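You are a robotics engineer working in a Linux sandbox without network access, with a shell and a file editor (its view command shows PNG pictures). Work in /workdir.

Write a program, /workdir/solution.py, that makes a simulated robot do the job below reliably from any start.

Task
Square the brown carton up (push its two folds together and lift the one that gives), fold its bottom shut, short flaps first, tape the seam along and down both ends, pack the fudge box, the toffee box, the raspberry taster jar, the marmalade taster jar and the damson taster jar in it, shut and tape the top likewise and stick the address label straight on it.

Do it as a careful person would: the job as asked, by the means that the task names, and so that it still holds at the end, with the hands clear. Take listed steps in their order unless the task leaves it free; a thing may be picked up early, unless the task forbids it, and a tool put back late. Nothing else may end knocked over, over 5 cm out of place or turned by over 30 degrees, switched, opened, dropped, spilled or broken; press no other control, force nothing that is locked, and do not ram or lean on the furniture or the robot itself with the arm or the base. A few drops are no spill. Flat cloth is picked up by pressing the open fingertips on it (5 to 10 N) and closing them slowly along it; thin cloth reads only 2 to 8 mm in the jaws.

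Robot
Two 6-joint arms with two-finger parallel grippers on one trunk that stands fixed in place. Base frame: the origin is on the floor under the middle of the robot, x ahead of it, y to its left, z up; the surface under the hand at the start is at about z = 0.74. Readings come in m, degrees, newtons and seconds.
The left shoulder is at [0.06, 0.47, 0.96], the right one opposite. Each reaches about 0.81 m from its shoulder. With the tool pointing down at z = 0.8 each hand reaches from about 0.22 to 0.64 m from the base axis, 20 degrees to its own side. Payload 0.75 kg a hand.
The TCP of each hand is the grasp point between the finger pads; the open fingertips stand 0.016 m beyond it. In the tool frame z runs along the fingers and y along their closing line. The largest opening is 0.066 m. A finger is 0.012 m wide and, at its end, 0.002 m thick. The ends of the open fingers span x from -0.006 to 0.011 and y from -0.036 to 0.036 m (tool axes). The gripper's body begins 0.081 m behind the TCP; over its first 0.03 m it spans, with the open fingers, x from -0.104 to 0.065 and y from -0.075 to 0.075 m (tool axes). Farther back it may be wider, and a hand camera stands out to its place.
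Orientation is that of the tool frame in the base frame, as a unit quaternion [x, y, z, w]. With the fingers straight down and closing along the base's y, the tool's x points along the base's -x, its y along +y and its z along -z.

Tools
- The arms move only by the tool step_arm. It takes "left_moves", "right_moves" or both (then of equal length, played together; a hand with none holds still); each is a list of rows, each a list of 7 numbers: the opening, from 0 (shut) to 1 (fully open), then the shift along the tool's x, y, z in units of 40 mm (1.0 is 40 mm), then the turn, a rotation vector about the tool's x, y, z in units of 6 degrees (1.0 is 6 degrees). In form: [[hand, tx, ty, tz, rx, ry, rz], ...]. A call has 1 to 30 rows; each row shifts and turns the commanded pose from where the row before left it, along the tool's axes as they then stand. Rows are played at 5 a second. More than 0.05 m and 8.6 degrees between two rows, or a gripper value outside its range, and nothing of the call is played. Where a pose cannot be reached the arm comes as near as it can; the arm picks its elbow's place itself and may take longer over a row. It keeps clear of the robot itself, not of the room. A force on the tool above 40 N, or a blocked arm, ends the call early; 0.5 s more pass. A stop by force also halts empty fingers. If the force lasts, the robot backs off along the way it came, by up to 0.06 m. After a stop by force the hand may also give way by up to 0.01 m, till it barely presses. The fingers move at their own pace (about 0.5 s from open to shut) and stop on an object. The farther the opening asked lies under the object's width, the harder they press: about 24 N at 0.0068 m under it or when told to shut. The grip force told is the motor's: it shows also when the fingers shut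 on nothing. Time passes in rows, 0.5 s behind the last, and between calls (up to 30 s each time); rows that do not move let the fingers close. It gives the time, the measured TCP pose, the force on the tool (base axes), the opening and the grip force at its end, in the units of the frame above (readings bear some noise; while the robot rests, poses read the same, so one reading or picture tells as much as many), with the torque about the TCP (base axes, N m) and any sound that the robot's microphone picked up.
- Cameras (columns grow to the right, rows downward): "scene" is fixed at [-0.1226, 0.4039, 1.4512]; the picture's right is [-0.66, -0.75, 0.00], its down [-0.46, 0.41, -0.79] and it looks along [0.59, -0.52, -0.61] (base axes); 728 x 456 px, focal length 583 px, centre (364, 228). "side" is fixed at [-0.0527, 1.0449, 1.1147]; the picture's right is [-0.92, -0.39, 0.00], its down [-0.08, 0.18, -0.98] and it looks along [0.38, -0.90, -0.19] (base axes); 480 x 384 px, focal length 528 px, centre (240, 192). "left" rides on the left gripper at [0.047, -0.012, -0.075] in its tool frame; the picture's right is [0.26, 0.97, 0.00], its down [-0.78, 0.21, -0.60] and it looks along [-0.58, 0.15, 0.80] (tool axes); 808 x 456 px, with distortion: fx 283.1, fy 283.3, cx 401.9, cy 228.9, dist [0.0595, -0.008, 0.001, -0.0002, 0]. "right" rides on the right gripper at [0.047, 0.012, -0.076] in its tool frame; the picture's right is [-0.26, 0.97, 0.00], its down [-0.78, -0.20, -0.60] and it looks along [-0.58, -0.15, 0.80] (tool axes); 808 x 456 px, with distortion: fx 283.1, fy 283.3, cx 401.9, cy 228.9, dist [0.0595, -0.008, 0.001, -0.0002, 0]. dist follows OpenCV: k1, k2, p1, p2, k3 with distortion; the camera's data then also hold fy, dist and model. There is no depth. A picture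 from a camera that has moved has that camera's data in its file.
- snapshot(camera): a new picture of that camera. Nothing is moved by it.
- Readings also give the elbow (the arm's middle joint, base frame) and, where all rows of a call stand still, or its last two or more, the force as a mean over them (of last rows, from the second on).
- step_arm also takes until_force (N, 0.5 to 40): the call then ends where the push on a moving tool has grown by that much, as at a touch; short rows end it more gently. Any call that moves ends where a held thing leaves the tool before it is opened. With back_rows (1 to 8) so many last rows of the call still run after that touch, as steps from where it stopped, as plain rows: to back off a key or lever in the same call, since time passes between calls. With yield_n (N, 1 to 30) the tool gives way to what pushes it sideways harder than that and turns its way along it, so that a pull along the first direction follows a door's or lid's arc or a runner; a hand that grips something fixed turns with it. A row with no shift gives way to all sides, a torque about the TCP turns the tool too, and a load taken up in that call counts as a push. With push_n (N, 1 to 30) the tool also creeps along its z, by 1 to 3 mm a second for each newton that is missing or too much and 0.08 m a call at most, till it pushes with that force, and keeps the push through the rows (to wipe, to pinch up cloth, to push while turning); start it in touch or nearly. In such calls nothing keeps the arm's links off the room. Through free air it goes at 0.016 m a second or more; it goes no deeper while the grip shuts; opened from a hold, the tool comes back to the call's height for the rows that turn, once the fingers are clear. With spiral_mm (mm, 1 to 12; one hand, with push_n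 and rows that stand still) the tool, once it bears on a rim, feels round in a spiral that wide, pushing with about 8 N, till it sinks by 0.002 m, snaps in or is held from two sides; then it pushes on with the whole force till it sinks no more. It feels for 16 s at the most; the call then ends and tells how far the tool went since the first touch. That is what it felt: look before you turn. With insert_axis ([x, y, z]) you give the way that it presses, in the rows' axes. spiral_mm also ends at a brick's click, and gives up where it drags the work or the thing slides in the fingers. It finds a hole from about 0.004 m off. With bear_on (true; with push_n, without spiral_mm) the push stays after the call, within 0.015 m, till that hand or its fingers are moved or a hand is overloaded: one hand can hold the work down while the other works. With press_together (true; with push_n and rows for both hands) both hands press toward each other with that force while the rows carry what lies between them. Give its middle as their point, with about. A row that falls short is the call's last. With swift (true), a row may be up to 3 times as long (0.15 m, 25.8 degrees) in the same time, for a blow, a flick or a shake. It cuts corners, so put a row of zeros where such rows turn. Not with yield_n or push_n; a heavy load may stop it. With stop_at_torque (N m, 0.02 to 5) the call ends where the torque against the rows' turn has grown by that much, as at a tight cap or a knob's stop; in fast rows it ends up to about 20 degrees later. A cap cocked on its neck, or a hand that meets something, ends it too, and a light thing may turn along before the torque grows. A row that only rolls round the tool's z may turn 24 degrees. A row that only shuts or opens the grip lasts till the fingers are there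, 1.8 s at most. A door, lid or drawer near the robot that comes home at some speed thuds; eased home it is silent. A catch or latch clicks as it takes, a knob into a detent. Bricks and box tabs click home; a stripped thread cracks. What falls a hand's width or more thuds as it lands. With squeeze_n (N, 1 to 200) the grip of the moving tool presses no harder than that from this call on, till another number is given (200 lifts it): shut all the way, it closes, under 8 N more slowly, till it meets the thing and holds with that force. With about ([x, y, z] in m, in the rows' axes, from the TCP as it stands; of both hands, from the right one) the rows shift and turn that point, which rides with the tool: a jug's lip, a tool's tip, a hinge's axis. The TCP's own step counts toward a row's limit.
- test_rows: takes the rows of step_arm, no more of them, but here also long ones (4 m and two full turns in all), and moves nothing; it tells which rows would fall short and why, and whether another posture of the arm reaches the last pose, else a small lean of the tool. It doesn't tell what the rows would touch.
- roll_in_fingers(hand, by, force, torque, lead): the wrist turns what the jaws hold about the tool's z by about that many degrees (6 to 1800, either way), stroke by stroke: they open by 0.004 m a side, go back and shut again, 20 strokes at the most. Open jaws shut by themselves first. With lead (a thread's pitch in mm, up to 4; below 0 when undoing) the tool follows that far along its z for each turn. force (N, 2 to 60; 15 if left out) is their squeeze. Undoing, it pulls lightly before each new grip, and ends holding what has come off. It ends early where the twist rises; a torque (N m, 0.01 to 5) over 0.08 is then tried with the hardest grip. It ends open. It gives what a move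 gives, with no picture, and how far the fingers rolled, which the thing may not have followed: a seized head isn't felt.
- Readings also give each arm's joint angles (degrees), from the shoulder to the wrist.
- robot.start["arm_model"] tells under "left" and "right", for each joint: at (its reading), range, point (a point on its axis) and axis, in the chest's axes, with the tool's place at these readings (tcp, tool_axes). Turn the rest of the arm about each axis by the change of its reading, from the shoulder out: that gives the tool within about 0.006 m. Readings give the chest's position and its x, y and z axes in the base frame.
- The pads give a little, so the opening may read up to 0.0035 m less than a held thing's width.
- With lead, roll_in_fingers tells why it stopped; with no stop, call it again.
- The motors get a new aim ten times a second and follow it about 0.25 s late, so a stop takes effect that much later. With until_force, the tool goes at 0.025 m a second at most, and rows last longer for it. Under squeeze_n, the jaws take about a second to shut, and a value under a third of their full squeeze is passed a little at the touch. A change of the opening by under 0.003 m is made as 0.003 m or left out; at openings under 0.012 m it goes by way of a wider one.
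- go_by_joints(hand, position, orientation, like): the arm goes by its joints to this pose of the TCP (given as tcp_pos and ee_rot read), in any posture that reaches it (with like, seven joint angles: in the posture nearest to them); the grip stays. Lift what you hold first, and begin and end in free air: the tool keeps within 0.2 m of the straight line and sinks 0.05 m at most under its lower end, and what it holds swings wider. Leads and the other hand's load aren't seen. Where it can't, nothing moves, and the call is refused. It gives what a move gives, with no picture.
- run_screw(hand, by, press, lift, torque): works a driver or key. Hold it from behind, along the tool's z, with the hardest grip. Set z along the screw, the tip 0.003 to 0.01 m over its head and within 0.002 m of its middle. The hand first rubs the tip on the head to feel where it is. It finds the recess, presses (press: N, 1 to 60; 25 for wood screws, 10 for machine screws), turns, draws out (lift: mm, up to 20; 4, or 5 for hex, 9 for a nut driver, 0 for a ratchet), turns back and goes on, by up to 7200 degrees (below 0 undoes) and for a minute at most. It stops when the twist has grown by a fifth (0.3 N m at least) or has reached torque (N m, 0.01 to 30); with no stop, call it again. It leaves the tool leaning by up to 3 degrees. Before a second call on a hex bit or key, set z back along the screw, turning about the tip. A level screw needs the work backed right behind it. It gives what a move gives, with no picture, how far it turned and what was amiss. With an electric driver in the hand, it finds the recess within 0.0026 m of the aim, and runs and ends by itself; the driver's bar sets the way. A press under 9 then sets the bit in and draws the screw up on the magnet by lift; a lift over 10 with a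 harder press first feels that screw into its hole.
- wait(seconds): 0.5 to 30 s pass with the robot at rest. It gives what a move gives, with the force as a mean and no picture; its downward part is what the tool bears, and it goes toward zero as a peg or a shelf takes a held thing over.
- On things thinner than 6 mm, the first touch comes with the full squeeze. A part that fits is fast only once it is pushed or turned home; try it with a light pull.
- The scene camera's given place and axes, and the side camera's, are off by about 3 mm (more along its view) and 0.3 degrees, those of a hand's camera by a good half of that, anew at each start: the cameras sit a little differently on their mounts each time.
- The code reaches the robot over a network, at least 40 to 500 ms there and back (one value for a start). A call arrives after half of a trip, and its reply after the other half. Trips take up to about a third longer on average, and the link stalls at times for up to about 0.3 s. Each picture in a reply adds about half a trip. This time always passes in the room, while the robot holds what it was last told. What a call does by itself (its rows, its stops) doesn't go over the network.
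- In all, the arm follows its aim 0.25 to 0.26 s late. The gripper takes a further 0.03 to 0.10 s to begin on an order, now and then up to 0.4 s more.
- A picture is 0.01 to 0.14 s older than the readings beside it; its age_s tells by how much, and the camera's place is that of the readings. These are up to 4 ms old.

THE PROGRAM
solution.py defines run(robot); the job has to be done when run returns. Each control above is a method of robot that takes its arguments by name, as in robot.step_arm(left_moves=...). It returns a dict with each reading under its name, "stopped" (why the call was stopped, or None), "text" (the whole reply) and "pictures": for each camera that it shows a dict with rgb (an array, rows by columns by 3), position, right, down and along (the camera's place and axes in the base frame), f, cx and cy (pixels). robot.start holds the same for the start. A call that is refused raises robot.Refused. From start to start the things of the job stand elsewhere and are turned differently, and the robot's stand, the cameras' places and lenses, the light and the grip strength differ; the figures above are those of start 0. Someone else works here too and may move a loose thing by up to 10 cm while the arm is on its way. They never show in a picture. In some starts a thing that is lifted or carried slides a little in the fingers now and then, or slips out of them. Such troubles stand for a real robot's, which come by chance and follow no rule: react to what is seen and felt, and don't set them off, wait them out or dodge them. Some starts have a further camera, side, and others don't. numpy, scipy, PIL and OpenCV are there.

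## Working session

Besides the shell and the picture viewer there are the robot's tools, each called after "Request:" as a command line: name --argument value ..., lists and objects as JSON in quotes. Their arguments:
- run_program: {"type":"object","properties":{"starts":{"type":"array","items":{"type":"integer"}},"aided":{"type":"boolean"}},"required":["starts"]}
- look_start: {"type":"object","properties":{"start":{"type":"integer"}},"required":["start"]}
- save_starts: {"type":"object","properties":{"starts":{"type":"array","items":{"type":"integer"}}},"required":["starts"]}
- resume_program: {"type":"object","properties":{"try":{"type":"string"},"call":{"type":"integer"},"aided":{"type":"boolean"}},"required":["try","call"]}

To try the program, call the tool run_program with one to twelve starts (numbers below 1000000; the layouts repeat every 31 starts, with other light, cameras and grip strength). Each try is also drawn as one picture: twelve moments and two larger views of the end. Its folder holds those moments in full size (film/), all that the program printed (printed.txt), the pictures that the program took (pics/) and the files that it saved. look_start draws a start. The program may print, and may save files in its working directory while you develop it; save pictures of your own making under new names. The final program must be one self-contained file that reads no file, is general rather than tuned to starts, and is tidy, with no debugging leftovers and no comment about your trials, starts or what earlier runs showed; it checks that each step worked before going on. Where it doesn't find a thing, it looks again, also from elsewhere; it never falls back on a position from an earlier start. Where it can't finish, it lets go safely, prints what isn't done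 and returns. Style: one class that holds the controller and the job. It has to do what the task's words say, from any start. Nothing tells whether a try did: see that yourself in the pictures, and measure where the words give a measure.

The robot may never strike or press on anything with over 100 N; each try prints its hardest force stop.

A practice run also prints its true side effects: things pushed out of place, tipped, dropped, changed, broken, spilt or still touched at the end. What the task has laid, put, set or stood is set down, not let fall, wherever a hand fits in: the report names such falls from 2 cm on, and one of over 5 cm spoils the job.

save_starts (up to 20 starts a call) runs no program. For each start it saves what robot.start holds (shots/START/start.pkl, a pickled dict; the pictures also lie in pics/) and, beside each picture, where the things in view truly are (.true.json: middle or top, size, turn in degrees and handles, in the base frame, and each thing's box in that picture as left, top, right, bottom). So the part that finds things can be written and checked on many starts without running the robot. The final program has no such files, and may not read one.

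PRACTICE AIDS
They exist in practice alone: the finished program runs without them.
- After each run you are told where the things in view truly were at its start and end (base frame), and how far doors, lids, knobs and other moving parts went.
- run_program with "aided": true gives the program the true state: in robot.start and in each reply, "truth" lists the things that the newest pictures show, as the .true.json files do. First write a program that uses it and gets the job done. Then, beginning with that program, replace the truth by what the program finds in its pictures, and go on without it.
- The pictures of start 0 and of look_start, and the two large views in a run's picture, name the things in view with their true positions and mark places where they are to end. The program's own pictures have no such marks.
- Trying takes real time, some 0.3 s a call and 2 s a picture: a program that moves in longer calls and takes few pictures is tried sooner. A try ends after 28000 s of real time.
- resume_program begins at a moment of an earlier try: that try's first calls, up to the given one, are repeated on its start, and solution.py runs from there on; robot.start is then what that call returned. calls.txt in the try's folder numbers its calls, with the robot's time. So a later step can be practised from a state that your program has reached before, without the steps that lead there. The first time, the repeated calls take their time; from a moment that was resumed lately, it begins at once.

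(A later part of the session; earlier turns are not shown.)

```bash
cd /workdir; cat src/a_head.py src/b_ctrl.py
```

```text
"""Erects a carton, packs it, tapes it shut and labels it with two soft-jointed arms."""
import contextlib
import itertools
import math
from collections import namedtuple

import cv2
import numpy as np
from scipy.optimize import least_squares, minimize
from scipy.spatial.distance import cdist
from scipy.spatial.transform import Rotation
from scipy.stats import theilslopes

X, Y, Z = np.eye(3)
HANDS = ('left', 'right')
OTHER = {'left': 'right', 'right': 'left'}
SIDE = {'left': 1.0, 'right': -1.0}         # sign of y on the hand's own side

# The arm: six joints from the shoulder out.
LOW = np.radians([-170, -100, 5, -170, 10, -170])
HIGH = np.radians([170, 66, 170, 170, 123, 170])
PLAY = np.radians([0.15, 0.65, 0.48, 0.25, 0.28, 0.28])    # lag that friction leaves in each joint
STIFFNESS = np.array([100.0, 265.0, 240.0, 15.0, 37.0, 10.0])    # N m per radian
UPPER_ARM, FOREARM, WRIST = np.array([0.06, 0.0, 0.3]), 0.3, 0.1997
FLANGE = np.array([[0, 0, 1.0], [0, 1, 0], [-1, 0, 0]])
SPAN, TIP = 0.066, 0.016                    # largest opening; fingertips beyond the TCP

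# Usual errors of the joints' readings and of a hand camera's place and axes, and postures that show them.
JOINT_ERROR = np.array([0.015, 0.015, 0.015, 0.04, 0.04, 0.04])
MOUNT_ERROR = np.array([0.0025, 0.0025, 0.0025, 0.003, 0.003, 0.003])
SURVEY = [(45, 12, 78, 0, 80, 45), (50, 5, 80, -15, 100, 30), (45, -25, 120, 0, 55, 65), (30, 10, 85, 45, 40, 95),
          (-10, -10, 110, 40, 35, 115), (-10, 20, 70, 50, 105, 65), (-15, -10, 120, 45, 105, -20),
          (0, -25, 120, 20, 90, -35), (-10, -30, 120, 5, 65, -55)]
REST = (15, -15, 100, 0, 85, 15)

TABLE = 0.74
LENGTH, WIDTH, DEPTH, FLAP, BOARD = 0.21, 0.15, 0.101, 0.076, 0.0035      # the carton

# Where it is worked on.
PACKING, TAPING, TAPING_YAW = np.array([0.37, 0.0]), np.array([0.365, -0.095]), 50.0

# Its flaps: the way out, the hinge's distance from the middle and its depth under the rim.
FLAPS = {'left': (Y, LENGTH / 2, 0.004), 'right': (-Y, LENGTH / 2, 0.004),
         'far': (X, WIDTH / 2, 0.0), 'near': (-X, WIDTH / 2, 0.0)}
LONG = ('far', 'near')

# The tape gun in its own frame: x from the handle to the nose, y toward the blade.
ROLLER, HANDLE = np.array([0.141, -0.051, 0.0]), np.array([-0.046, -0.0165, -0.009])
GUN_MIDDLE = TABLE + 0.029      # the height of that frame while the gun lies on its side
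GUN_TILT, GUN_DROOP = 37, 3     # of the fingers toward its nose; of the lifted gun, until its handle meets the hand

# The seam is taped in four stretches. Each has a way for the roller to come by and places for it to press on, given
# along the seam, up from the rim and by the gun's lean; the way that it presses; and how often the tape rips on it.
Stretch = namedtuple('Stretch', 'way places along down rips')
END = LENGTH / 2 + 0.014
STRETCHES = (Stretch([(-END - 0.025, -0.04, 53), (-END - 0.012, -0.05, 54)],
                     [(-END, up, 55) for up in np.linspace(-0.05, -0.006, 5)], 6, 1.8, 3),
             Stretch([(-END - 0.006, 0.018, 40), (-0.1, 0.024, 15), (-0.099, 0.022, -10)],
                     [(along, 0.012, -10) for along in np.linspace(-0.099, -0.055, 5)], 0, 9, 3),
             Stretch([(-0.049, 0.022, -10)], [(along, 0.012, -10) for along in np.linspace(-0.049, 0.097, 14)], 0, 9, 9),
             Stretch([(0.11, 0.022, -25), (END + 0.01, 0.014, -48), (END + 0.009, -0.004, -67)],
                     [(END, up, -68 - up * 130) for up in np.linspace(-0.004, -0.048, 5)], -6, 1.8, 3))

# What is packed: its size, the squeeze that it bears, and the places for its kind in the order of filling.
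# A place lies along and across the carton; the hand tilts toward its camera and leans along the carton for it.
Good, Slot = namedtuple('Good', 'size squeeze slots'), namedtuple('Slot', 'along across tilt lean')
JAR = Good((0.044, 0.044, 0.042), 18, (Slot(-0.017, 0.047, 20, 0), Slot(-0.017, -0.045, -9, 0), Slot(0.011, 0.001, 5, 0)))
GOODS = {'fudge box': Good((0.085, 0.042, 0.028), 10, (Slot(-0.062, 0.012, 10, -23),)),
         'toffee box': Good((0.075, 0.045, 0.034), 10, (Slot(0.063, 0.014, 10, 23),)),
         'raspberry taster jar': JAR, 'marmalade taster jar': JAR, 'damson taster jar': JAR}
SWINGS = list(itertools.product(range(-50, 41, 10), (1, -1)))      # of the hand off the label's length; its camera's side
LABEL, FEEDER = (0.114, 0.076), 0.815       # the label's size, and its height where it is taken
TILTS = (0, 12, 24, 36, 48, -12)    # of the hand, for taking a thing from one spot to another
HOLD, FLOOR = 0.013, -0.092     # the fingertips under a thing's top; the carton's floor under its rim

# A place for the tool: position, axes, opening (None keeps it) and the force it is to exert.
Aim = namedtuple('Aim', 'p R grip push', defaults=(None, (0.0, 0.0, 0.0)))
Block = namedtuple('Block', 'centre R half')
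View = namedtuple('View', 'camera rgb lens distortion place position axes clear')
Colour = namedtuple('Colour', 'hue tolerance saturation value')
Model = namedtuple('Model', 'blocks rings spots colour least', defaults=((), (), None, 0.1))     # least: support of its edges
Fit = namedtuple('Fit', 'place yaw edges tint shown')
Grasp = namedtuple('Grasp', 'ease hand aim heading tilt')
EDGE = 0.03     # the slope in a picture's log brightness, a pixel, that counts as half an edge


def unit(v):
    v = np.asarray(v, float)
    return v / np.linalg.norm(v)


def turn(axis, degrees):
    return cv2.Rodrigues(unit(axis) * math.radians(degrees))[0]


def exp(vector):
    return cv2.Rodrigues(np.asarray(vector, float))[0]


def log(R):
    return Rotation.from_matrix(R).as_rotvec()


def frame(z, x=None, y=None):
    """Axes with the given z, and x or y as near as may be to the given one."""
    z = unit(z)
    if y is not None:
        x = np.cross(y, z)
    x = unit(x - z * np.dot(x, z))
    return np.column_stack([x, np.cross(z, x), z])


def sin(degrees):
    return math.sin(math.radians(degrees))


def cos(degrees):
    return math.cos(math.radians(degrees))


def spin(axis, angle):
    """Rotation about the x, y or z axis (0, 1, 2), in radians."""
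    c, s, R = math.cos(angle), math.sin(angle), np.eye(3)
    i, j = (axis + 1) % 3, (axis + 2) % 3
    R[i, i], R[i, j], R[j, i], R[j, j] = c, -s, s, c
    return R


def shoulder(hand):
    return np.array([0.06, 0.47 * SIDE[hand], 0.96])


def linkage(hand, q):
    """TCP, tool axes, and a point on and the direction of each joint's axis."""
    s, base = -SIDE[hand], shoulder(hand)
    waist = spin(2, s * q[0])
    elbow = base + waist @ spin(1, q[1]) @ UPPER_ARM
    forearm = waist @ spin(1, q[1] + q[2] - math.pi / 2)
    wrist = elbow + forearm[:, 0] * FOREARM
    rolled = forearm @ spin(0, s * q[3])
    R = rolled @ spin(1, q[4]) @ spin(0, s * q[5]) @ FLANGE
    points = np.array([base, base, elbow, wrist, wrist, wrist])
    axes = np.array([s * Z, waist[:, 1], waist[:, 1], s * forearm[:, 0], rolled[:, 1], s * R[:, 2]])
    return wrist + R[:, 2] * WRIST, R, points, axes


def forward(hand, q):
    return linkage(hand, q)[:2]


def inverse(hand, p, R):
    """Joint angles for a tool pose, or None where it is out of reach."""
    s, w = -SIDE[hand], p - R[:, 2] * WRIST - shoulder(hand)
    upper, crank = np.linalg.norm(UPPER_ARM), math.atan2(UPPER_ARM[0], UPPER_ARM[2])
    c = (w @ w - upper ** 2 - FOREARM ** 2) / (2 * upper * FOREARM)
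    if abs(c) > 1:
        return None
    bend = math.acos(c)
    lean = math.atan2(math.hypot(w[0], w[1]), w[2]) - math.atan2(FOREARM * math.sin(bend), upper + FOREARM * c)
    heading = math.atan2(w[1], w[0])
    M = (spin(2, heading) @ spin(1, lean + bend - math.pi / 2)).T @ R @ FLANGE.T
    return np.array([s * heading, lean - crank, bend + crank, s * math.atan2(M[1, 0], -M[2, 0]),
                     math.acos(np.clip(M[0, 0], -1, 1)), s * math.atan2(M[0, 1], M[0, 2])])


def leeway(q):
    """Degrees to the nearest joint limit; a stretched elbow and a wrist over the shoulder count as such."""
    if q is None:
        return -90.0
    ahead = UPPER_ARM[0] * math.cos(q[1]) + UPPER_ARM[2] * math.sin(q[1]) + FOREARM * math.sin(q[1] + q[2])
    return math.degrees(min((q - LOW).min(), (HIGH - q).min(), q[2] - 0.45, (ahead - 0.05) / 0.2))


def shell(x, y, z, pitch=0.014):
    """Points on the faces of a box with the given extents."""
    axes = [np.linspace(a, b, max(2, math.ceil((b - a) / pitch) + 1)) for a, b in (x, y, z)]
    grid = np.stack(np.meshgrid(*axes, indexing='ij'), -1).reshape(-1, 3)
    return grid[((grid == grid.min(0)) | (grid == grid.max(0))).any(1)]


HAND_PARTS = [shell((-0.038, 0.022), (-0.075, 0.075), (-0.100, -0.077), 0.02),      # rail, cameras and wrist
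              shell((0.040, 0.066), (-0.030, 0.030), (-0.097, -0.073), 0.03),
              shell((-0.104, -0.060), (-0.022, 0.022), (-0.135, -0.088), 0.025),
              shell((-0.035, 0.035), (-0.035, 0.035), (-0.225, -0.100), 0.036)]


def finger_shapes(width):
    """Points on each finger, in the tool frame."""
    points = []
    for z in np.linspace(TIP, -0.068, 8):
        low, high, thick = (np.interp(-z, [-TIP, 0.02, 0.045], v) for v in
                            ([-0.004, -0.018, -0.028], [0.010, 0.021, 0.028], [0.002, 0.020, 0.027]))
        points += [[x, width / 2 + y, z] for x in (low, high) for y in (0.001, thick)]
    return [np.array(points) * [1, side, 1] for side in (1, -1)]


def gap(points, blocks):
    """Signed distance of each point from the nearest of the blocks."""
    centre, R, half = map(np.array, zip(*blocks))
    x, y, z = np.moveaxis(np.abs((points - centre[:, None]) @ R) - half[:, None], -1, 0)
    outside = np.sqrt(np.maximum(x, 0) ** 2 + np.maximum(y, 0) ** 2 + np.maximum(z, 0) ** 2)
    return (outside + np.minimum(np.maximum(np.maximum(x, y), z), 0)).min(0)


def between(a, b, t):
    return Aim(a.p + (b.p - a.p) * t, a.R @ exp(log(a.R.T @ b.R) * t), b.grip,
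               np.multiply(a.push, 1 - t) + np.multiply(b.push, t))


def shifted(aim, by, **changes):
    return aim._replace(p=aim.p + by, **changes)


GUN = np.vstack([shell((-0.153, -0.03), (-0.03, -0.004), (-0.02, 0.02), 0.02),
                 shell((0.06, 0.153), (-0.063, -0.02), (-0.029, 0.029), 0.02),
                 [[0.032 + 0.055 * cos(a), 0.0075 + 0.055 * sin(a), z] for a in range(0, 360, 20) for z in (-0.029, 0.029)]])
SHAPES = [np.vstack(HAND_PARTS + finger_shapes(SPAN * k / 4)) for k in range(5)]
REACH = np.array([0.5, 0.5, 0.4, 0.2, 0.22, 0.11])      # how far the tool sweeps for a radian of each joint


class Mishap(Exception):
    """A step did not go as it should."""


class Job:
    def __init__(self, robot):
        self.robot, self.reading = robot, robot.start
        self.offset = {h: np.zeros(6) for h in HANDS}       # true joint angles less their readings
        self.rise = np.zeros(3)                             # where the arms truly stand, less where they are said to
        self.command = {h: self.joints(h) for h in HANDS}   # what the robot holds, as it reads joints
        self.lag = {h: np.zeros(6) for h in HANDS}          # which way each joint moved last
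        self.trim = {h: np.zeros(6) for h in HANDS}
        self.aim = {h: Aim(*self.pose(h), 1.0) for h in HANDS}
        self.contact = {h: Z * TIP for h in HANDS}          # where a hand exerts its force, in its own frame
        self.load = {h: np.empty((0, 3)) for h in HANDS}    # points on what a hand carries
        self.blocks = {'table': [slab((-0.5, 1.5), (-1.5, 1.5), (0, TABLE))], 'stand': [slab((-0.6, 0.18), (-0.6, 0.6), (0, 0.83))]}
        self.held = dict.fromkeys(HANDS)
        self.level = dict.fromkeys(HANDS, 0.0)              # where each hand feels the table, less its height
        self.places, self.packed, self.keep_out = {}, [], []
        self.opened, self.rim, self.yaw, self.flaps = 0, None, 0.0, dict.fromkeys(FLAPS, 0)
        self.turning, self.squaring, self.workplace, self.spread = None, None, None, None
        self.gun_place, self.gun_home = None, None          # where the gun belongs; the aim for taking or laying it
        self.gun_axes, self.gun_width, self.seat, self.rips = None, 0.0, np.zeros(5), 0
        self.untaped, self.weight = [], None                # stretches of the seam; the aim that holds the flaps down
        self.taken_from = {}
        self.random = np.random.default_rng(0)
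        self.mount, self.mount_error = {}, {camera: np.zeros(6) for camera in (*HANDS, 'scene')}
        for h in HANDS:
            p, R = forward(h, np.radians(np.delete(robot.start['arm_model'][h]['at'], 2)))
            data = robot.start['pictures'][h]
            self.mount[h] = R.T @ (data['position'] - p), R.T @ camera_axes(data)

    @staticmethod
    def check(condition, complaint):
        if not condition:
            raise Mishap(complaint)

    # ---------------------------------------------------------------- moving the arms

    def joints(self, hand):
        return np.radians(np.delete(self.reading[hand + '_joint angles'], 2))

    def pose(self, hand):
        """Where the tool truly is."""
        p, R = forward(hand, self.joints(hand) + self.offset[hand])
        return p + self.rise, R

    def point(self, hand, on_tool):
        p, R = self.pose(hand)
        return p + R @ on_tool

    def behind(self, hand):
        """How far the fingertips, or the working end of what they hold, stay behind their aim."""
        aim, contact = self.aim[hand], self.contact[hand]
        return aim.p + aim.R @ contact - self.point(hand, contact)

    def width(self, hand):
        return self.reading[hand + '_width']

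    def solve(self, hand, aim):
        q = inverse(hand, aim.p - self.rise, aim.R)
        if leeway(q) < -12 or (q < LOW - 0.06).any() or (q > HIGH + 0.05).any():
            raise Mishap(f'the {hand} hand cannot reach {np.round(aim.p, 3)}')
        return q

    def rows(self, hand, path):
        """Rows for step_arm that lead the joints by their friction and by the force to be exerted."""
        before, rows = self.solve(hand, self.aim[hand]), []
        for aim in path:
            q = self.solve(hand, aim)
            self.lag[hand] = np.clip(self.lag[hand] + (q - before) / 0.003, -1, 1)
            p, R, points, axes = linkage(hand, q)
            torque = np.cross(axes, p + R @ self.contact[hand] - points) @ aim.push
            command = q - self.offset[hand] + self.lag[hand] * PLAY + self.trim[hand] + torque / STIFFNESS
            grip = self.aim[hand].grip if aim.grip is None else aim.grip
            (p0, R0), (p1, R1) = forward(hand, self.command[hand]), forward(hand, command)
            rows.append([grip, *(R0.T @ (p1 - p0) / 0.04), *(np.degrees(log(R0.T @ R1)) / 6)])
            self.command[hand], self.aim[hand], before = command, aim._replace(grip=grip), q
        return np.array(rows)

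    def follow(self, paths, **options):
        """Plays a path for each hand given."""
        count = max(map(len, paths.values()))
        rows = {h: self.rows(h, path + path[-1:] * (count - len(path))) for h, path in paths.items()}
        size = np.max([[np.linalg.norm(r[:, 1:4], axis=1) / 1.2, np.linalg.norm(r[:, 4:], axis=1) / 1.4]
                       for r in rows.values()], axis=(0, 1))
        parts = np.maximum(1, np.ceil(size)).astype(int)
        for h in rows:
            rows[h] = np.array([piece for row, n in zip(rows[h], parts) for piece in self.split(row, n)])
        for first in range(0, parts.sum(), 30):
            moves = {h + '_moves': r[first:first + 30].tolist() for h, r in rows.items()}
            self.reading = self.robot.step_arm(**moves, **options)
            self.rips += self.reading['text'].partition('heard:')[2].partition('\n')[0].count('rip')
            if self.reading['stopped'] or 'commanded pose is now' in self.reading['text']:
                for h in HANDS:
                    self.command[h], self.lag[h], self.trim[h] = self.joints(h), np.zeros(6), np.zeros(6)
                    self.aim[h] = Aim(*self.pose(h), self.aim[h].grip)
                raise Mishap(self.reading['stopped'] or 'a move fell short')

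    @staticmethod
    def split(row, count):
        step = exp(np.radians(row[4:]) * 6 / count).T
        return [[row[0], *(np.linalg.matrix_power(step, k) @ row[1:4] / count), *(row[4:] / count)]
                for k in range(count)]

    def move(self, speed=0.15, hold=0, options=None, **aims):
        """Straight moves through an aim or a list of aims for each hand given, in step with each other."""
        aims = {h: a if isinstance(a, list) else [a] for h, a in aims.items()}
        paths, last = {h: [] for h in aims}, dict(self.aim)
        for k in range(max(map(len, aims.values()))):
            goal = {h: a[min(k, len(a) - 1)] for h, a in aims.items()}
            count = max(math.ceil(max(np.linalg.norm(a.p - last[h].p) * 5 / speed,
                                      np.linalg.norm(log(last[h].R.T @ a.R)) / min(0.13, 0.04 + speed),
                                      np.linalg.norm(np.subtract(a.push, last[h].push)) / 3, 0.5))
                        for h, a in goal.items())
            for h, a in goal.items():
                paths[h] += [between(last[h], a, (i + 1) / count) for i in range(count)]
            last = goal
        return self.follow({h: p + p[-1:] * hold for h, p in paths.items()}, **(options or {}))

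    def settle(self, *hands, within=0.0015):
        """Takes out what the joints still lag behind their aim in free air."""
        for _ in range(3):
            late = [h for h in hands if np.linalg.norm(self.behind(h)) > within]
            if not late:
                return
            for h in late:
                error = self.solve(h, self.aim[h]) - self.joints(h) - self.offset[h]
                error[np.abs(error) < 0.0012] = 0
                same = np.sign(error) * self.lag[h] > 0.5
                self.trim[h] = np.clip(self.trim[h] + 0.8 * error * same, -0.03, 0.03)
                self.lag[h] = np.where(error == 0, self.lag[h], np.sign(error))
            self.follow({h: [self.aim[h]] * 2 for h in late})

    def grip(self, hand, opening, **options):
        self.follow({hand: [self.aim[hand]._replace(grip=opening)] * 3}, **options)

    def body(self, hand, q, opening=1.0):
        """Points on the hand, its load and its arm, and the radius round each."""
        p, R, joints, _ = linkage(hand, q)
        shape = np.vstack([SHAPES[round(opening * 4)], self.load[hand]])
        t = np.linspace(0, 1, 9)[:, None]
        arm = np.vstack([joints[2] + (joints[3] - joints[2]) * t, joints[2] + (joints[1] - joints[2]) * t[:5]])
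        return np.vstack([p + shape @ R.T, arm]), np.r_[np.zeros(len(shape)), np.full(len(arm), 0.035)]

    def obstacles(self, *but):
        return [block for name, blocks in self.blocks.items() if name not in (*but, *self.held.values()) for block in blocks]

    def clearance(self, hand, q, opening=1.0, blocks=None, other=None):
        """Least distance of an arm from the known things and from the other arm at its joints `other`."""
        points, radius = self.body(hand, q, opening)
        least = (gap(points, blocks or self.obstacles()) - radius).min()
        return least if other is None else min(least, self.apart(hand, q, other))

    def apart(self, hand, q, other):
        (points, radius), (theirs, their_radius) = self.body(hand, q), self.body(OTHER[hand], other)
        return (cdist(points[::2], theirs[::2]) - radius[::2, None] - their_radius[::2]).min() - 0.02

    def route(self, hand, aim, other):
        """Joint angles along a way clear of things, found by growing two trees toward each other."""
        start, goal = self.solve(hand, self.aim[hand]), self.solve(hand, aim)
        opening, slope = max(self.aim[hand].grip, aim.grip or 0), 0.4       # slope: how fast the way gets clear at its ends
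        ends = [(q, self.clearance(hand, q, opening, other=other) - 0.003) for q in (start, goal)]

        def free(a, b):
            for t in np.linspace(1, 0, 1 + math.ceil(np.linalg.norm((b - a) * REACH) / 0.015 + 1e-9))[:-1]:
                q = a + (b - a) * t
                need = min(0.03, *(c + slope * np.linalg.norm((q - end) * REACH) for end, c in ends))
                if leeway(q) < min(0, leeway(start), leeway(goal)) - 2 or self.clearance(hand, q, opening, other=other) < need:
                    return False
            return True

        way, trees = [start, goal] if free(start, goal) else None, ([[start]], [[goal]])
        exits = [inverse(hand, end.p + Z * up - end.R[:, 2] * back, end.R)
                 for up, back in ((0.06, 0), (0.03, 0.05), (0.12, 0), (0.09, 0.08)) for end in (self.aim[hand], aim)]
        for attempt in range(1500):
            if way:
                break
            own, far, slope = trees[attempt % 2], trees[1 - attempt % 2], 0.4 if attempt < 150 else 0.1
            branch = own[self.random.integers(len(own)) * (attempt >= len(exits))]
            q = np.clip(branch[-1] + self.random.normal(0, 0.05, 6) / REACH + [0, -0.1, 0, 0, 0, 0], LOW, HIGH)
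            q = exits[attempt] if attempt < len(exits) else q
            if leeway(q) >= 0 and free(branch[-1], q):
                own.append(branch + [q])
                nearest = sorted(far, key=lambda b: np.linalg.norm((b[-1] - q) * REACH))[:3]
                way = next(((own[-1] + b[::-1])[::-1 if attempt % 2 else 1] for b in nearest if free(q, b[-1])), None)
        self.check(way, f'there is no clear way for the {hand} arm')
        short = [0]
        while short[-1] < len(way) - 1:
            i = short[-1]
            short.append(next(j for j in range(len(way) - 1, i, -1) if j == i + 1 or free(way[i], way[j])))
        path = []
        for a, b in zip(short, short[1:]):
            step = way[b] - way[a]
            (p0, R0), (p1, R1) = forward(hand, way[a]), forward(hand, way[b])
            count = math.ceil(max(np.linalg.norm(p1 - p0) / 0.04, np.linalg.norm(log(R0.T @ R1)) / 0.125,
                                  np.abs(step).max() / 0.14, 0.5))
            path += [way[a] + step * (k + 1) / count for k in range(count)]
        return path

    def travel(self, **aims):
        """Takes each hand given to its aim through free air; an idle hand that is in the way withdraws."""
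        here = {h: self.solve(h, self.aim[h]) for h in HANDS}
        for h in set(HANDS) - set(aims):
            idle = not self.held[h] and not np.any(self.aim[h].push)
            if idle and self.apart(h, here[h], self.solve(OTHER[h], aims[OTHER[h]])) < 0.08:
                aims = {h: self.rest_aim(h), **aims}
        there = {h: self.solve(h, aim) for h, aim in aims.items()}
        ways = {h: self.route(h, aim, here[OTHER[h]] if len(aims) == 1 else None) for h, aim in aims.items()}
        if len(ways) == 2:
            count = max(map(len, ways.values()))
            gaps = [self.apart('left', *(ways[h][min(k, len(ways[h]) - 1)] for h in HANDS)) for k in range(count)]
            if min(gaps) < min(0.02, gaps[0], gaps[-1]) - 0.005:
                for h in sorted(HANDS, key=lambda h: -self.apart(h, there[h], here[OTHER[h]])):
                    self.play_route({h: self.route(h, aims[h], self.solve(OTHER[h], self.aim[OTHER[h]]))}, aims)
                return
        self.play_route(ways, aims)

    def play_route(self, ways, aims):
        for h in ways:
            self.trim[h] = np.zeros(6)
        self.follow({h: [Aim(*forward(h, q), aims[h].grip) for q in way] + [aims[h]] for h, way in ways.items()})

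    @staticmethod
    def rest_aim(hand):
        return Aim(*forward(hand, np.radians(REST)), 1.0)
```

```bash
cd /workdir; cat src/a_vision.py src/a_world.py
```

```text
def camera_axes(data):
    return Rotation.from_matrix(np.column_stack([data['right'], data['down'], data['along']])).as_matrix()


def project(view, points):
    """Pixel and depth of each point."""
    x, y, depth = np.tensordot(view.axes.T.astype(np.float32), (points - view.position).astype(np.float32), (1, -1))
    x, y = (np.clip(v / np.maximum(depth, 1e-3), -50, 50) for v in (x, y))
    (k1, k2, p1, p2, _), ((fx, _, cx), (_, fy, cy), _) = view.distortion.tolist(), view.lens.tolist()
    square = np.minimum(x * x + y * y, 3.0)
    bulge = 1 + square * (k1 + k2 * square) + 2 * (x * p2 + y * p1)
    return np.stack([(x * bulge + square * p2) * fx + cx, (y * bulge + square * p1) * fy + cy], -1), depth


def match_features(views):
    """For features seen in two views: the two views' numbers, and the rays in each camera's own frame."""
    sift, found = cv2.SIFT_create(1200, contrastThreshold=0.012), []
    for view in views:
        keys, marks = sift.detectAndCompute(cv2.cvtColor(view.rgb, cv2.COLOR_RGB2GRAY), view.clear)
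        xy = cv2.undistortPoints(cv2.KeyPoint_convert(keys)[:, None], view.lens, view.distortion)[:, 0]
        found.append((xy, np.sqrt(marks / marks.sum(1, keepdims=True))))
    rows = []
    for (i, (a, marks)), (j, (b, others)) in itertools.combinations(enumerate(found), 2):
        pairs = np.array([[*a[m.queryIdx], 1, *b[m.trainIdx], 1, i, j] for m, n in cv2.BFMatcher().knnMatch(marks, others, k=2)
                          if m.distance < 0.72 * n.distance])
        if len(pairs) >= 12:
            agree = cv2.findEssentialMat(pairs[:, 0:2], pairs[:, 3:5], np.eye(3), cv2.RANSAC, 0.999, 0.004)[1]
            if agree is not None and agree.sum() >= 10:
                rows += list(pairs[agree[:, 0] > 0][::1 + agree.sum() // 80])
    rows = np.array(rows).reshape(-1, 8)
    rays = [ray / np.linalg.norm(ray, axis=1, keepdims=True) for ray in (rows[:, 0:3], rows[:, 3:6])]
    return rows[:, 6].astype(int), rows[:, 7].astype(int), rays


def features(view, colour):
    """For each pixel: the way an edge runs (as cosine and sine of twice its angle), whether it has the colour, and 1.

    All four are zero where an arm is in the way."""
    rgb = cv2.GaussianBlur(view.rgb.astype(np.float32), (0, 0), 0.8)
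    image = cv2.transform(cv2.log(rgb + 15), 2.5 * np.eye(3) - 0.5)
    gx, gy = (cv2.Sobel(image, -1, dx, 1 - dx, scale=1 / 8) for dx in (1, 0))
    xx, yy, xy = (cv2.transform(product, np.ones((1, 3))) for product in (gx * gx, gy * gy, gx * gy))
    strength = xx + yy + EDGE ** 2
    tinted = np.zeros_like(strength)
    if colour:
        hue, saturation, value = cv2.split(cv2.cvtColor(rgb / 255, cv2.COLOR_RGB2HSV))
        tinted = np.clip(np.minimum(saturation - colour.saturation[0], colour.saturation[1] - saturation) / 0.12 + 0.5, 0, 1)
        tinted *= (np.abs((hue - colour.hue + 180) % 360 - 180) <= colour.tolerance) & (value > colour.value)
    return cv2.merge([layer * view.clear for layer in ((yy - xx) / strength, -2 * xy / strength, tinted, np.ones_like(tinted))])


def softened(image, size):
    """Features for a search in steps of so many pixels. Only edges count that stand out from the grain round them."""
    shrink = max(1, int(size / 2.5))
    soft = cv2.resize(image, None, fx=1 / shrink, fy=1 / shrink, interpolation=cv2.INTER_AREA)
    soft = cv2.GaussianBlur(soft, (0, 0), max(0.8, 0.56 * size / shrink))
    cosine, sine, tinted, shown = cv2.split(soft)
    window, gain = (1 + 2 * round((7 + 2 * size) / shrink),) * 2, max(1.0, float(size) / 5)
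    return cv2.merge([(way - cv2.blur(way, window) * shown) * gain for way in (cosine, sine)] + [tinted, shown])


def samples(model, pitch):
    """Points on a model's edges with the way that the edge runs, then its coloured spots, which have none."""
    rows = [np.c_[np.reshape(model.spots, (-1, 3)), np.zeros((len(model.spots), 3))]]
    for block, axis in itertools.product(model.blocks, range(3)):
        count = round(2 * block.half[axis] / pitch - 0.2)
        ticks = [(2 * np.arange(count) + 1) / max(count, 1) - 1 if k == axis else (-1, 1) for k in range(3)]
        points = block.centre + (np.stack(np.meshgrid(*ticks), -1).reshape(-1, 3) * block.half) @ block.R.T
        rows.append(np.c_[points, np.tile(block.R[:, axis], (len(points), 1))])
    for x, y, z, radius in model.rings:
        rows.append([[x + radius * cos(a), y + radius * sin(a), z, -sin(a), cos(a), 0]
                     for a in np.linspace(0, 360, max(12, round(6 * radius / pitch)), endpoint=False)])
    return np.hsplit(np.vstack(rows), 2)


def in_sight(points, eye, blocks):
    seen = np.ones(len(points), bool)
    for block in blocks:
        start, end = (points - block.centre) @ block.R, (eye - block.centre) @ block.R
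        with np.errstate(divide='ignore', invalid='ignore'):
            cuts = (np.array([-1, 1])[:, None, None] * (block.half - 0.0002) - start) / (end - start)
        seen &= np.maximum(cuts.min(0).max(1), 0) > np.minimum(cuts.max(0).min(1), 1)
    return seen


def placed(points, poses, shift=1):
    """The points at each pose (x, y, yaw in radians)."""
    x, y, yaw = poses.T[:, :, None].astype(np.float32)
    c, s, (px, py, pz) = np.cos(yaw), np.sin(yaw), points.T.astype(np.float32)
    return np.stack([c * px - s * py + x * shift, s * px + c * py + y * shift, pz + 0 * x], -1)


def support(view, image, model, points, ways, poses):
    """How well the picture bears out each point at each pose, and whether it shows that point at all."""
    x, y, yaw = np.median(poses, axis=0)
    seen = in_sight(points, spin(2, -yaw) @ (view.position - [x, y, 0]), model.blocks)
    result = np.zeros((2, len(poses), len(points)), np.float32)
    if seen.any():
        world = placed(points[seen], poses)
        pixels, depth = project(view, world)
        run = project(view, world + 0.002 * placed(ways[seen], poses, 0))[0] - pixels
        u, v = run[..., 0], run[..., 1]
        pixels = ((pixels + 0.5) / round(len(view.rgb) / len(image)) - 0.5).astype(np.float32)
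        found = cv2.remap(image, pixels, None, cv2.INTER_LINEAR) * (depth > 0.03)[..., None]
        along = (found[..., 0] * (u * u - v * v) + found[..., 1] * 2 * u * v) / (u * u + v * v + 1e-9)
        result[:, :, seen] = np.where(ways[seen].any(1), along, found[..., 2]), found[..., 3]
    return result


def fit(views, model, guess, spread, step=0.012):
    """The pose (x, y, yaw) within the spread of a guess at which a model lies best on the pictures' edges and colours.

    The best poses of a coarse search, and the guess itself, are followed up in ever finer steps."""
    images = [features(view, model.colour).astype(np.float16) for view in views]
    points, _ = samples(model, 0.01)
    scale = np.array([1, 1, 1 / np.sqrt((points[:, :2] ** 2).sum(1).mean())]) * (np.array(spread) > 0)
    guess, spread = (np.array([x, y, math.radians(yaw)]) for x, y, yaw in (guess, spread))

    def grid(about, counts):
        return about + np.array(list(itertools.product(*(range(-n, n + 1) for n in counts)))) * scale * step

    def tally(groups):
        """For each pose of each group: the support of the edges and of the spots, and how much of both is shown."""
        points, ways = samples(model, max(0.008, 1.5 * step))
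        parts = np.column_stack([part / max(1, part.sum()) for part in (ways.any(1), ~ways.any(1))]).astype(np.float32)
        sums = [np.zeros((2, len(poses), 2)) for poses in groups]
        for view, image in zip(views, images):
            distance = np.linalg.norm(view.position - [*np.median(groups[0], axis=0)[:2], TABLE])
            image = softened(image.astype(np.float32), view.lens[0, 0] * step / distance)
            for poses, total in zip(groups, sums):
                for k in range(0, len(poses), 500):
                    total[:, k:k + 500] += support(view, image, model, points, ways, poses[k:k + 500]) @ parts
        return sums
    groups, keep, own = [grid(guess, np.ceil(spread / (scale * step + 1e-9)).astype(int))], 20, guess
    while True:
        found = []
        for poses, (borne, shown) in zip(groups, tally(groups)):
            scores = borne / (shown + 1) @ [2, 1]
            for _ in range(keep if len(groups) == 1 else 1):
                best = scores.argmax()
                found.append((scores[best], poses[best], *borne[best] / (shown[best] + 0.01), shown[best, 0]))
                scores[(np.abs(poses - poses[best]) <= 2.1 * scale * step).all(1)] = -np.inf
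        own = found[-1][1] if len(groups) > 1 else own
        found.sort(key=lambda entry: -entry[0])
        if step < 0.0005:
            _, pose, *quality = found[0]
            return Fit(pose[:2], math.degrees(pose[2]), *quality)
        step, keep = step / 2, max(1, keep * 3 // 5)
        groups = [grid(pose, 2 * (scale > 0)) for pose in [entry[1] for entry in found[:keep]] + [own]]


def refine(views, model, placing, values, sizes, doubt=0.0):
    """The values, near those given, by which `placing` lays a model best on the pictures' edges; and its support.

    It makes a rotation and a shift of them. They are doubted as they grow."""
    points, ways = samples(model._replace(spots=()), 0.004)
    images = [features(view, None) for view in views]

    def cost(x, blurred):
        R, shift = placing(x)
        local = [view._replace(position=R.T @ (view.position - shift), axes=R.T @ view.axes) for view in views]
        borne, shown = sum(support(v, image, model, points, ways, np.zeros((1, 3))) for v, image in zip(local, blurred)).sum((1, 2))
        return np.sum(doubt * x * x) - borne / (shown + 10)
    for size in sizes:
        simplex = values + np.eye(len(values) + 1, len(values), -1) * math.sqrt(size)
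        best = minimize(cost, values, ([softened(image, size) for image in images],), 'Nelder-Mead',
                        options=dict(initial_simplex=simplex, xatol=0.1, fatol=0.001))
        values = best.x
    return values, -best.fun


def believed(found, model):
    return found.shown > 0.4 and found.edges > model.least and (found.tint > 0.3 or not model.colour)


def likeliest(views, make, values, found):
    """The value for which the model made of it, lying as found, is best borne out by the pictures."""
    images, pose = [softened(features(v, None), 3) for v in views], np.r_[found.place, math.radians(found.yaw)]

    def score(value):
        model = make(value)
        points, ways = samples(model, 0.008)
        borne, shown = sum(support(v, image, model, points, ways, pose[None]) for v, image in zip(views, images)).sum((1, 2))
        return borne - 0.1 * shown
    return max(values, key=score)


def top_view(views, points):
    """The colour at each of an array of points, as most pictures have it: hue, saturation and value."""
    layers = []
    for view in views:
        pixels, depth = project(view, points)
        shown = cv2.remap(view.clear, pixels.astype(np.float32), None, cv2.INTER_NEAREST) * (depth > 0.03) > 0
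        layers.append(np.ma.array(cv2.remap(view.rgb, pixels.astype(np.float32), None, cv2.INTER_LINEAR), mask=np.dstack([~shown] * 3)))
    return cv2.split(cv2.cvtColor(np.ma.median(np.ma.stack(layers), axis=0).filled(0).astype(np.float32) / 255, cv2.COLOR_RGB2HSV))


def slab(x, y, z):
    """An upright block with the given extents."""
    low, high = np.array([x, y, z], float).T
    return Block((low + high) / 2, np.eye(3), (high - low) / 2)


def moved(block, place, yaw, margin=0.0):
    R = turn(Z, yaw)
    return Block(np.r_[place[:2], 0] + R @ block.centre, R @ block.R, block.half + margin)


def raised(model, by):
    return model._replace(blocks=[block._replace(centre=block.centre + Z * by) for block in model.blocks],
                          rings=[(x, y, z + by, radius) for x, y, z, radius in model.rings], spots=np.add(model.spots, Z * by))


def jar_model(colour):
    top, radius = TABLE + JAR.size[2], JAR.size[0] / 2
    return Model((), [(0, 0, top, radius)], [(0.013 * cos(a), 0.013 * sin(a), top) for a in range(0, 360, 60)], colour, 0.17)


def box_model(size, colour):
    x, y, top = size[0] / 2, size[1] / 2, TABLE + size[2]
    spots = [(a * (x - 0.008), b * (y - 0.006), top) for a in np.linspace(-1, 1, 5) for b in (-1, 1)]
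    return Model([slab((-x, x), (-y, y), (TABLE, top))], (), spots, colour, 0.15)


def gun_model():
    """Its handle, the roll with its hub, and the roller."""
    x, y, top = 0.0323, 0.0088, TABLE + 0.0537
    spots = [(a, -0.0165, TABLE + 0.0425) for a in np.linspace(-0.14, -0.04, 6)]
    spots += [(x + 0.026 * cos(a), y + 0.026 * sin(a), top) for a in range(0, 360, 60)]
    rings = [(x, y, top, 0.0536), (x, y, top, 0.0362), (0.1366, -0.0522, top + 0.001, 0.0105)]
    return Model([slab((-0.156, -0.0275), (-0.0268, -0.0062), (TABLE + 0.036, TABLE + 0.0425))], rings, spots, RED, 0.14)


def gun_in_hand(seat):
    """The gun's axes and origin in the tool frame.

    Its seat is how far it has twisted about the edge of the fingertips and drooped further, in degrees, and slid, in mm."""
    twist, tilt = turn(X, seat[0]), GUN_TILT + GUN_DROOP + seat[1]
    R = frame([sin(tilt), 0, -cos(tilt)], x=X).T
    return twist @ R, Z * TIP / 2 - twist @ (R @ (HANDLE + seat[2:] / 1000) + Z * TIP / 2)


def label_model(height):
    x, y = np.array(LABEL) / 2
    spots = [(a, b, height) for a in np.linspace(-0.045, 0.045, 5) for b in (-0.033, 0.033)]
    return Model([slab((-x, x), (-y, y), (height - 0.0005, height))], (), spots, WHITE, 0.17)


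def flat_model():
    """The flat carton's upper walls, a short and a long one. The dark slots between their flaps show best, and count thrice."""
    half, reach, top = (LENGTH + WIDTH) / 2, DEPTH / 2 + FLAP, TABLE + 0.012
    fold = half - WIDTH
    walls = [slab((0.004 - reach, reach - 0.004), (fold, half), (TABLE, top - 0.003)), slab((-reach, reach), (-half, fold), (TABLE, top))]
    slots = [slab(sorted((s * DEPTH / 2, s * (reach - 0.004))), (fold - 0.001, fold + 0.003), (top - 0.0001, top)) for s in (-1, 1)]
    spots = [(x, y, top) for x in np.linspace(-0.11, 0.11, 4) for y in np.linspace(-0.16, 0.16, 5)]
    return Model(walls + slots * 3, (), spots, BROWN, 0.16)


def tube_model(opened):
    """The carton lying on a long wall, with its short walls raised by so many degrees; its place is that of the upper wall."""
    up, reach = np.array([0, -cos(opened), sin(opened)]), DEPTH / 2 + FLAP
    foot = np.array([0, WIDTH * cos(opened), TABLE + BOARD / 2])
    walls = [Block(foot + up * k * (WIDTH + BOARD), np.eye(3), np.array([reach, LENGTH / 2, BOARD / 2])) for k in (0, 1)]
    walls += [Block(foot + up * (WIDTH + BOARD) / 2 + Y * s * (LENGTH + BOARD) / 2, np.column_stack([X, up, np.cross(X, up)]),
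                    np.array([reach - 0.004, WIDTH / 2, BOARD / 2])) for s in (-1, 1)]
    return Model(walls)


def carton_model(rim, flaps):
    """The standing carton: four walls, then its upper flaps, each folded in by its angle."""
    walls, leaves = [], []
    for name, (out, half, sunk) in FLAPS.items():
        side, width = np.cross(Z, out), (LENGTH + WIDTH) / 2 - half
        walls.append(Block(out * (half + BOARD / 2) + Z * (rim - sunk + TABLE) / 2, np.column_stack([out, side, Z]),
                           np.array([BOARD / 2, width + BOARD / 2, (rim - sunk - TABLE) / 2])))
        R = turn(-side, flaps[name]) @ walls[-1].R
        leaves.append(Block(out * (half + BOARD / 2) + Z * (rim - sunk) + R[:, 2] * FLAP / 2, R, np.array([BOARD / 2, width - 0.002, FLAP / 2])))
    return Model(walls + leaves)


RED, BROWN, WHITE = Colour(4, 12, (0.35, 2), 0.2), Colour(34, 12, (0.2, 0.72), 0.3), Colour(0, 180, (-1, 0.22), 0.55)
MODELS = {'fudge box': box_model(GOODS['fudge box'].size, Colour(214, 16, (0.24, 2), 0.15)),
          'toffee box': box_model(GOODS['toffee box'].size, Colour(135, 30, (0.24, 2), 0.15)),
          'raspberry taster jar': jar_model(RED),
          'marmalade taster jar': jar_model(Colour(27, 9, (0.59, 2), 0.4)),
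          'damson taster jar': jar_model(Colour(290, 30, (0.2, 2), 0.15)),
          'tape gun': gun_model(), 'label': label_model(FEEDER), 'carton': flat_model()}

# The room that each thing takes up, and how far it may be turned at the start.
BULK = {name: [slab(*np.outer(good.size[:2], [-0.5, 0.5]), (TABLE, TABLE + good.size[2]))] for name, good in GOODS.items()}
BULK['tape gun'] = [slab((-0.153, -0.02), (-0.03, -0.004), (TABLE, TABLE + 0.044)),
                    slab((0.06, 0.153), (-0.063, -0.015), (TABLE, TABLE + 0.058)),
                    *(moved(slab((-0.053, 0.053), (-0.022, 0.022), (TABLE, TABLE + 0.056)), (0.034, 0.0085), yaw) for yaw in range(0, 180, 45))]
BULK['label'] = [slab((-0.057, 0.0), (-0.038, 0.038), (FEEDER - 0.003, FEEDER)), slab((-0.03, 0.095), (-0.057, 0.057), (TABLE, FEEDER))]
BULK['carton'] = [slab((-0.127, 0.127), (-0.18, 0.18), (TABLE, TABLE + 0.012))]
TURNS = {name: 0 if GOODS.get(name) is JAR else 90 if name in GOODS else 45 for name in MODELS}
FLARED = {'left': 0, 'right': 0, 'far': -50, 'near': -50}
UPRIGHT, UPSIDE_DOWN = TABLE + DEPTH + 0.002, TABLE + DEPTH + FLAP      # the height of the carton's rim

TUBE_GRIP = TABLE + 0.092       # the height at which it is clamped while it lies on a wall

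# The part of the table that is searched, as points a centimetre apart.
GRID = np.stack(np.meshgrid(np.arange(0.19, 0.85, 0.01), np.arange(-0.7, 0.7, 0.01), TABLE, indexing='ij'), -1)[:, :, 0]
```

```bash
cd /workdir; cat src/c_look.py
```

```text
    # ---------------------------------------------------------------- looking

    def look(self, camera):
        """A new picture, with the arms masked out."""
        data = self.robot.snapshot(camera=camera)['pictures'][camera]
        lens = np.array([[data['f'], 0, data['cx']], [0, data.get('fy', data['f']), data['cy']], [0, 0, 1]])
        place = np.array(data['position']), camera_axes(data)
        if camera in HANDS:
            position, axes = self.mount[camera]
            R = place[1] @ axes.T
            place = inverse(camera, place[0] - R @ position, R)
            place = self.joints(camera) if place is None else place
        view = View(camera, data['rgb'], lens, np.array(data.get('dist', np.zeros(5)), float), place,
                    *self.camera_pose(camera, place), None)
        return view._replace(clear=self.unhidden(view))

    def camera_pose(self, camera, place):
        """A camera's true position and axes, from its given place or from its arm's joint readings."""
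        error = self.mount_error[camera]
        if camera not in HANDS:
            return exp(error[3:]) @ (place[0] + error[:3]), exp(error[3:]) @ place[1]
        (p, R), (position, axes) = forward(camera, place + self.offset[camera]), self.mount[camera]
        return p + R @ (position + error[:3]) + self.rise, R @ exp(error[3:]) @ axes

    def unhidden(self, view):
        """The pixels that no arm covers."""
        clear = np.ones(view.rgb.shape[:2], np.uint8)
        for hand in HANDS:
            (p, R), joints = self.pose(hand), linkage(hand, self.joints(hand) + self.offset[hand])[2]
            parts = [p + part @ R.T for part in finger_shapes(self.width(hand)) + [self.load[hand]]]
            if hand != view.camera:
                cube = shell(*[(-0.04, 0.04)] * 3, 1)
                parts += [p + part @ R.T for part in HAND_PARTS]
                parts += [np.vstack([a + (b - a) * t + cube for t in np.linspace(0, 1, 6)])
                          for a, b in ((joints[1], joints[2]), (joints[2], joints[3]))]
            for part in parts:
                pixels, depth = project(view, part)
                if (depth > 0.01).sum() > 2:
                    cv2.fillConvexPoly(clear, cv2.convexHull(pixels[depth > 0.01].astype(np.int32)), 0)
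        return cv2.erode(clear, np.ones((15, 15), np.uint8))

    def pictures(self, *cameras):
        """Lets the arms come to rest first."""
        self.follow({h: [self.aim[h]] for h in HANDS if h in cameras})
        return [self.look(camera) for camera in cameras]

    def survey(self, swing):
        """Pictures of the table from many postures, by the hands' cameras and by the fixed one."""
        views, overviews = [], []
        for number, posture in enumerate(np.radians(np.add(SURVEY, [swing, 0, 0, 0, 0, 2 * swing]))):
            self.travel(**{h: Aim(*forward(h, posture + self.offset[h]), 1.0) for h in HANDS})
            views += self.pictures(*HANDS)
            if number % 4 == 0:
                overviews.append(self.look('scene'))
        return views, overviews

    def calibrate(self, views):
        """Finds the joint offsets and camera mounts with which the rays to matched features meet."""
        first, second, rays = match_features(views)
        if len(first) < 300:
            raise Mishap('the cameras show too little to calibrate the arms')

        def misses(x):
            for h, values in zip(HANDS, x.reshape(2, 12)):
                self.offset[h], self.mount_error[h] = values[:6] * JOINT_ERROR, values[6:] * MOUNT_ERROR
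            positions, axes = map(np.array, zip(*(self.camera_pose(v.camera, v.place) for v in views)))
            a, b = (np.einsum('nij,nj->ni', axes[index], ray) for index, ray in zip((first, second), rays))
            u, w = (np.cross(positions[second] - positions[first], ray) for ray in (a, b))
            return np.r_[(u * b).sum(1) / np.sqrt((u * u + w * w).sum(1)) * 283, x * 0.5]
        x = np.zeros(24)
        for pixels in (10, 3, 1, 0.5):
            x = least_squares(misses, x, loss='cauchy', f_scale=pixels, max_nfev=12).x
        if np.median(np.abs(misses(x))) > 0.6:
            raise Mishap('the pictures do not agree with the arms')
        self.aim = {h: Aim(*self.pose(h), 1.0) for h in HANDS}
        return [v._replace(**dict(zip(('position', 'axes'), self.camera_pose(v.camera, v.place)))) for v in views]

    def study(self):
        """Calibrates the arms and finds the things; it looks again from other postures where that fails."""
        self.blocks['unknown'] = [slab((0.25, 0.75), (-0.6, 0.6), (TABLE, 0.86)), slab((0.69, 1), (-0.7, 0.7), (TABLE, 1.1))]
        views, overviews = self.survey(self.random.uniform(-8, 0) if self.offset['left'].any() else 0)
        views = self.calibrate(views)
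        for name, model in MODELS.items():
            found = fit(views, model, (0.47, 0, 0), (0.25, 0.55, TURNS[name]), 0.022 if name == 'carton' else 0.016)
            self.check(believed(found, model), f'the {name} is nowhere to be seen')
            self.record(name, found.place, found.yaw)
        self.map_table(views)
        self.find_level(views)
        self.align_scene(overviews)
        del self.blocks['unknown']

    def align_scene(self, views):
        """Shifts and turns the fixed camera until the things that the hands have found lie on its picture."""
        blocks = [moved(block, *self.places[name]) for name, model in MODELS.items() for block in model.blocks]
        rings = [(*self.places[name][0] + turn(Z, self.places[name][1])[:2, :2] @ ring[:2], *ring[2:])
                 for name, model in MODELS.items() for ring in model.rings]
        found = fit(views, Model(blocks, rings), (0, 0, 0), (0.02, 0.03, 2), 0.005)
        self.mount_error['scene'] = -np.r_[found.place, 0, 0, 0, math.radians(found.yaw)]
        self.debug('DBG scene', np.round(found.place * 1000), round(found.yaw, 2), np.round(found[2:], 2))

    def find_level(self, views):
        """How high the things seem to stand tells how high the arms truly do."""
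        heights = []
        for name in (*GOODS, 'label'):
            place, yaw = self.places[name]
            shift, _ = refine(views, MODELS[name], lambda x: (turn(Z, yaw), np.r_[place, 0] + x / 1000), np.zeros(3), (4, 1))
            heights.append(shift[2] / 1000)
        self.rise = self.rise - Z * np.clip(np.mean(sorted(heights)[1:-1]), -0.007, 0.007)
        self.aim = {h: Aim(*self.pose(h), 1.0) for h in HANDS}
        self.debug('rise', np.round(heights, 4) * 1000)

    def map_table(self, views):
        """Notes how much bare table there is round each point of the grid, and where the leaflet stands."""
        hue, saturation, value = colours = top_view(views, GRID)
        usual = [np.median(channel) for channel in colours]
        bare = (np.abs(hue - usual[0]) < 8) & (np.abs(saturation - usual[1]) < 0.13) & (value > 0.55 * usual[2])
        bare |= gap(GRID.reshape(-1, 3), [self.blocks[name][0] for name in GOODS]).reshape(bare.shape) < 0.04
        self.room = cv2.distanceTransform(np.pad(cv2.medianBlur(bare.astype(np.uint8), 3), 1), cv2.DIST_L2, 5)[1:-1, 1:-1] * 0.01
        white = (saturation < 0.22) & (value > 0.75 * usual[2]) & (GRID[..., 0] > 0.6)
        count, patches = cv2.connectedComponents(cv2.morphologyEx(white.astype(np.uint8), cv2.MORPH_OPEN, np.ones((3, 3))))
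        if count > 1:
            patch = patches == 1 + np.bincount(patches.ravel())[1:].argmax()
            foot = GRID[patch.argmax(0), np.arange(patch.shape[1])][patch.any(0)]
            foot = foot[foot[:, 0] < np.percentile(foot[:, 0], 30) + 0.04]
            slope, _, _, _ = theilslopes(foot[:, 0], foot[:, 1])
            y = (foot[0, 1] + foot[-1, 1]) / 2
            self.record_leaflet((np.percentile(foot[:, 0] - slope * (foot[:, 1] - y), 30) - 0.005, y), -math.degrees(slope), np.ptp(foot[:, 1]))

    def record_leaflet(self, foot, yaw, width):
        """It leans back from its foot."""
        R, half = turn(Y, 16), np.array([0.05, width / 2, 0.16])
        self.blocks['leaflet'] = [moved(Block(Z * TABLE + R @ (half * [1, 0, 1]), R, half), foot, yaw)]

    def record(self, name, place, yaw):
        self.places[name] = np.array(place[:2]), yaw
        self.blocks[name] = [moved(block._replace(centre=block.centre + Z * self.underlay(name, place)), place, yaw) for block in BULK[name]]

    def on_flat(self, places, margin=0.0):
        """Which of the places lie on the carton while it is flat."""
        if self.opened or 'carton' not in self.places:
            return False
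        place, yaw = self.places['carton']
        return (np.abs((places - place) @ turn(Z, yaw)[:2, :2]) < BULK['carton'][0].half[:2] - margin).all(-1)

    def underlay(self, name, place):
        return 0.011 if name in GOODS and self.on_flat(place) else 0.0

    def record_carton(self, rim, yaw, **flaps):
        self.rim, self.yaw, self.flaps = np.array(rim), yaw, {**self.flaps, **flaps}
        self.blocks['carton'] = [moved(block, rim, yaw, 0.004) for block in carton_model(rim[2], self.flaps).blocks]

    def view_aims(self, hands, target, bearing, distance):
        """Clear postures near the present ones in which each hand's camera sees the target between the fingers."""
        aims, other = {}, None
        for hand in hands:
            sight, here = frame([-0.34, 0.09 * SIDE[hand], 0.94], x=X), self.solve(hand, self.aim[hand])
            out, options = unit((target - shoulder(hand)) * [1, 1, 0]), []
            for aside, slope, roll in itertools.product((0, -25, 25), (52, 66), range(0, 360, 30)):
                look = turn(Z, bearing + aside) @ out * cos(slope) - Z * sin(slope)
                R = turn(look, roll) @ frame(look, x=Z) @ sight.T
                aim = Aim(target - look * distance - R @ self.mount[hand][0], R, 1.0)
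                q = inverse(hand, aim.p, R)
                clear = self.clearance(hand, q, other=other) if leeway(q) > 4 else 0
                if clear > 0.01:
                    options.append((min(clear / 0.04, 1) - 0.1 * np.linalg.norm(q - here) - (abs(aside) + slope) / 200, aim, q))
            if options:
                _, aims[hand], other = max(options, key=lambda option: option[0])
        return aims

    def find(self, name, model, target, yaw, turns, hands, from_here=False):
        """Looks for a thing near where it was, from one side after another; gives its fit and the pictures."""
        for bearing in (None,) * from_here + (0, 40, -40):
            if bearing is not None:
                aims = self.view_aims(hands, target, bearing, 0.3 if name in GOODS else 0.34)
                if not aims:
                    continue
                self.travel(**aims)
            views, reach = self.pictures(*hands, 'scene'), 0.11 if not bearing else 0.22
            found = fit(views, model, (*target[:2], yaw), (reach, reach, turns))
            if believed(found, model) and fit(views[:-1], model, (*found.place, found.yaw), (0, 0, 0), 0).shown > 0.2:
                return found, views
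        raise Mishap(f'the {name} is nowhere to be seen')

    def locate(self, name, *hands, from_here=False):
        """Finds a thing again; tells how far it is from where it was."""
        place, yaw = self.places[name]
        target = np.r_[place, self.blocks[name][0].centre[2]]
        found, _ = self.find(name, raised(MODELS[name], self.underlay(name, place)), target, yaw if name not in GOODS else 0, TURNS[name], hands, from_here)
        self.record(name, found.place, found.yaw)
        return np.linalg.norm(found.place - place)

    def locate_carton(self, *flaps):
        """Finds the standing carton again, and the angles of the flaps named."""
        height = self.rim[2]
        found, views = self.find('carton', carton_model(height, self.flaps), self.rim - Z * 0.02, self.yaw, 20, HANDS)
        for flap in flaps:
            self.flaps[flap] = likeliest(views, lambda angle: carton_model(height, {**self.flaps, flap: angle}), range(-75, 91, 5), found)
        if flaps:
            found = fit(views, carton_model(height, self.flaps), (*found.place, found.yaw), (0.006, 0.006, 3), 0.004)
        self.record_carton(np.r_[found.place, height], found.yaw)
        return views
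```

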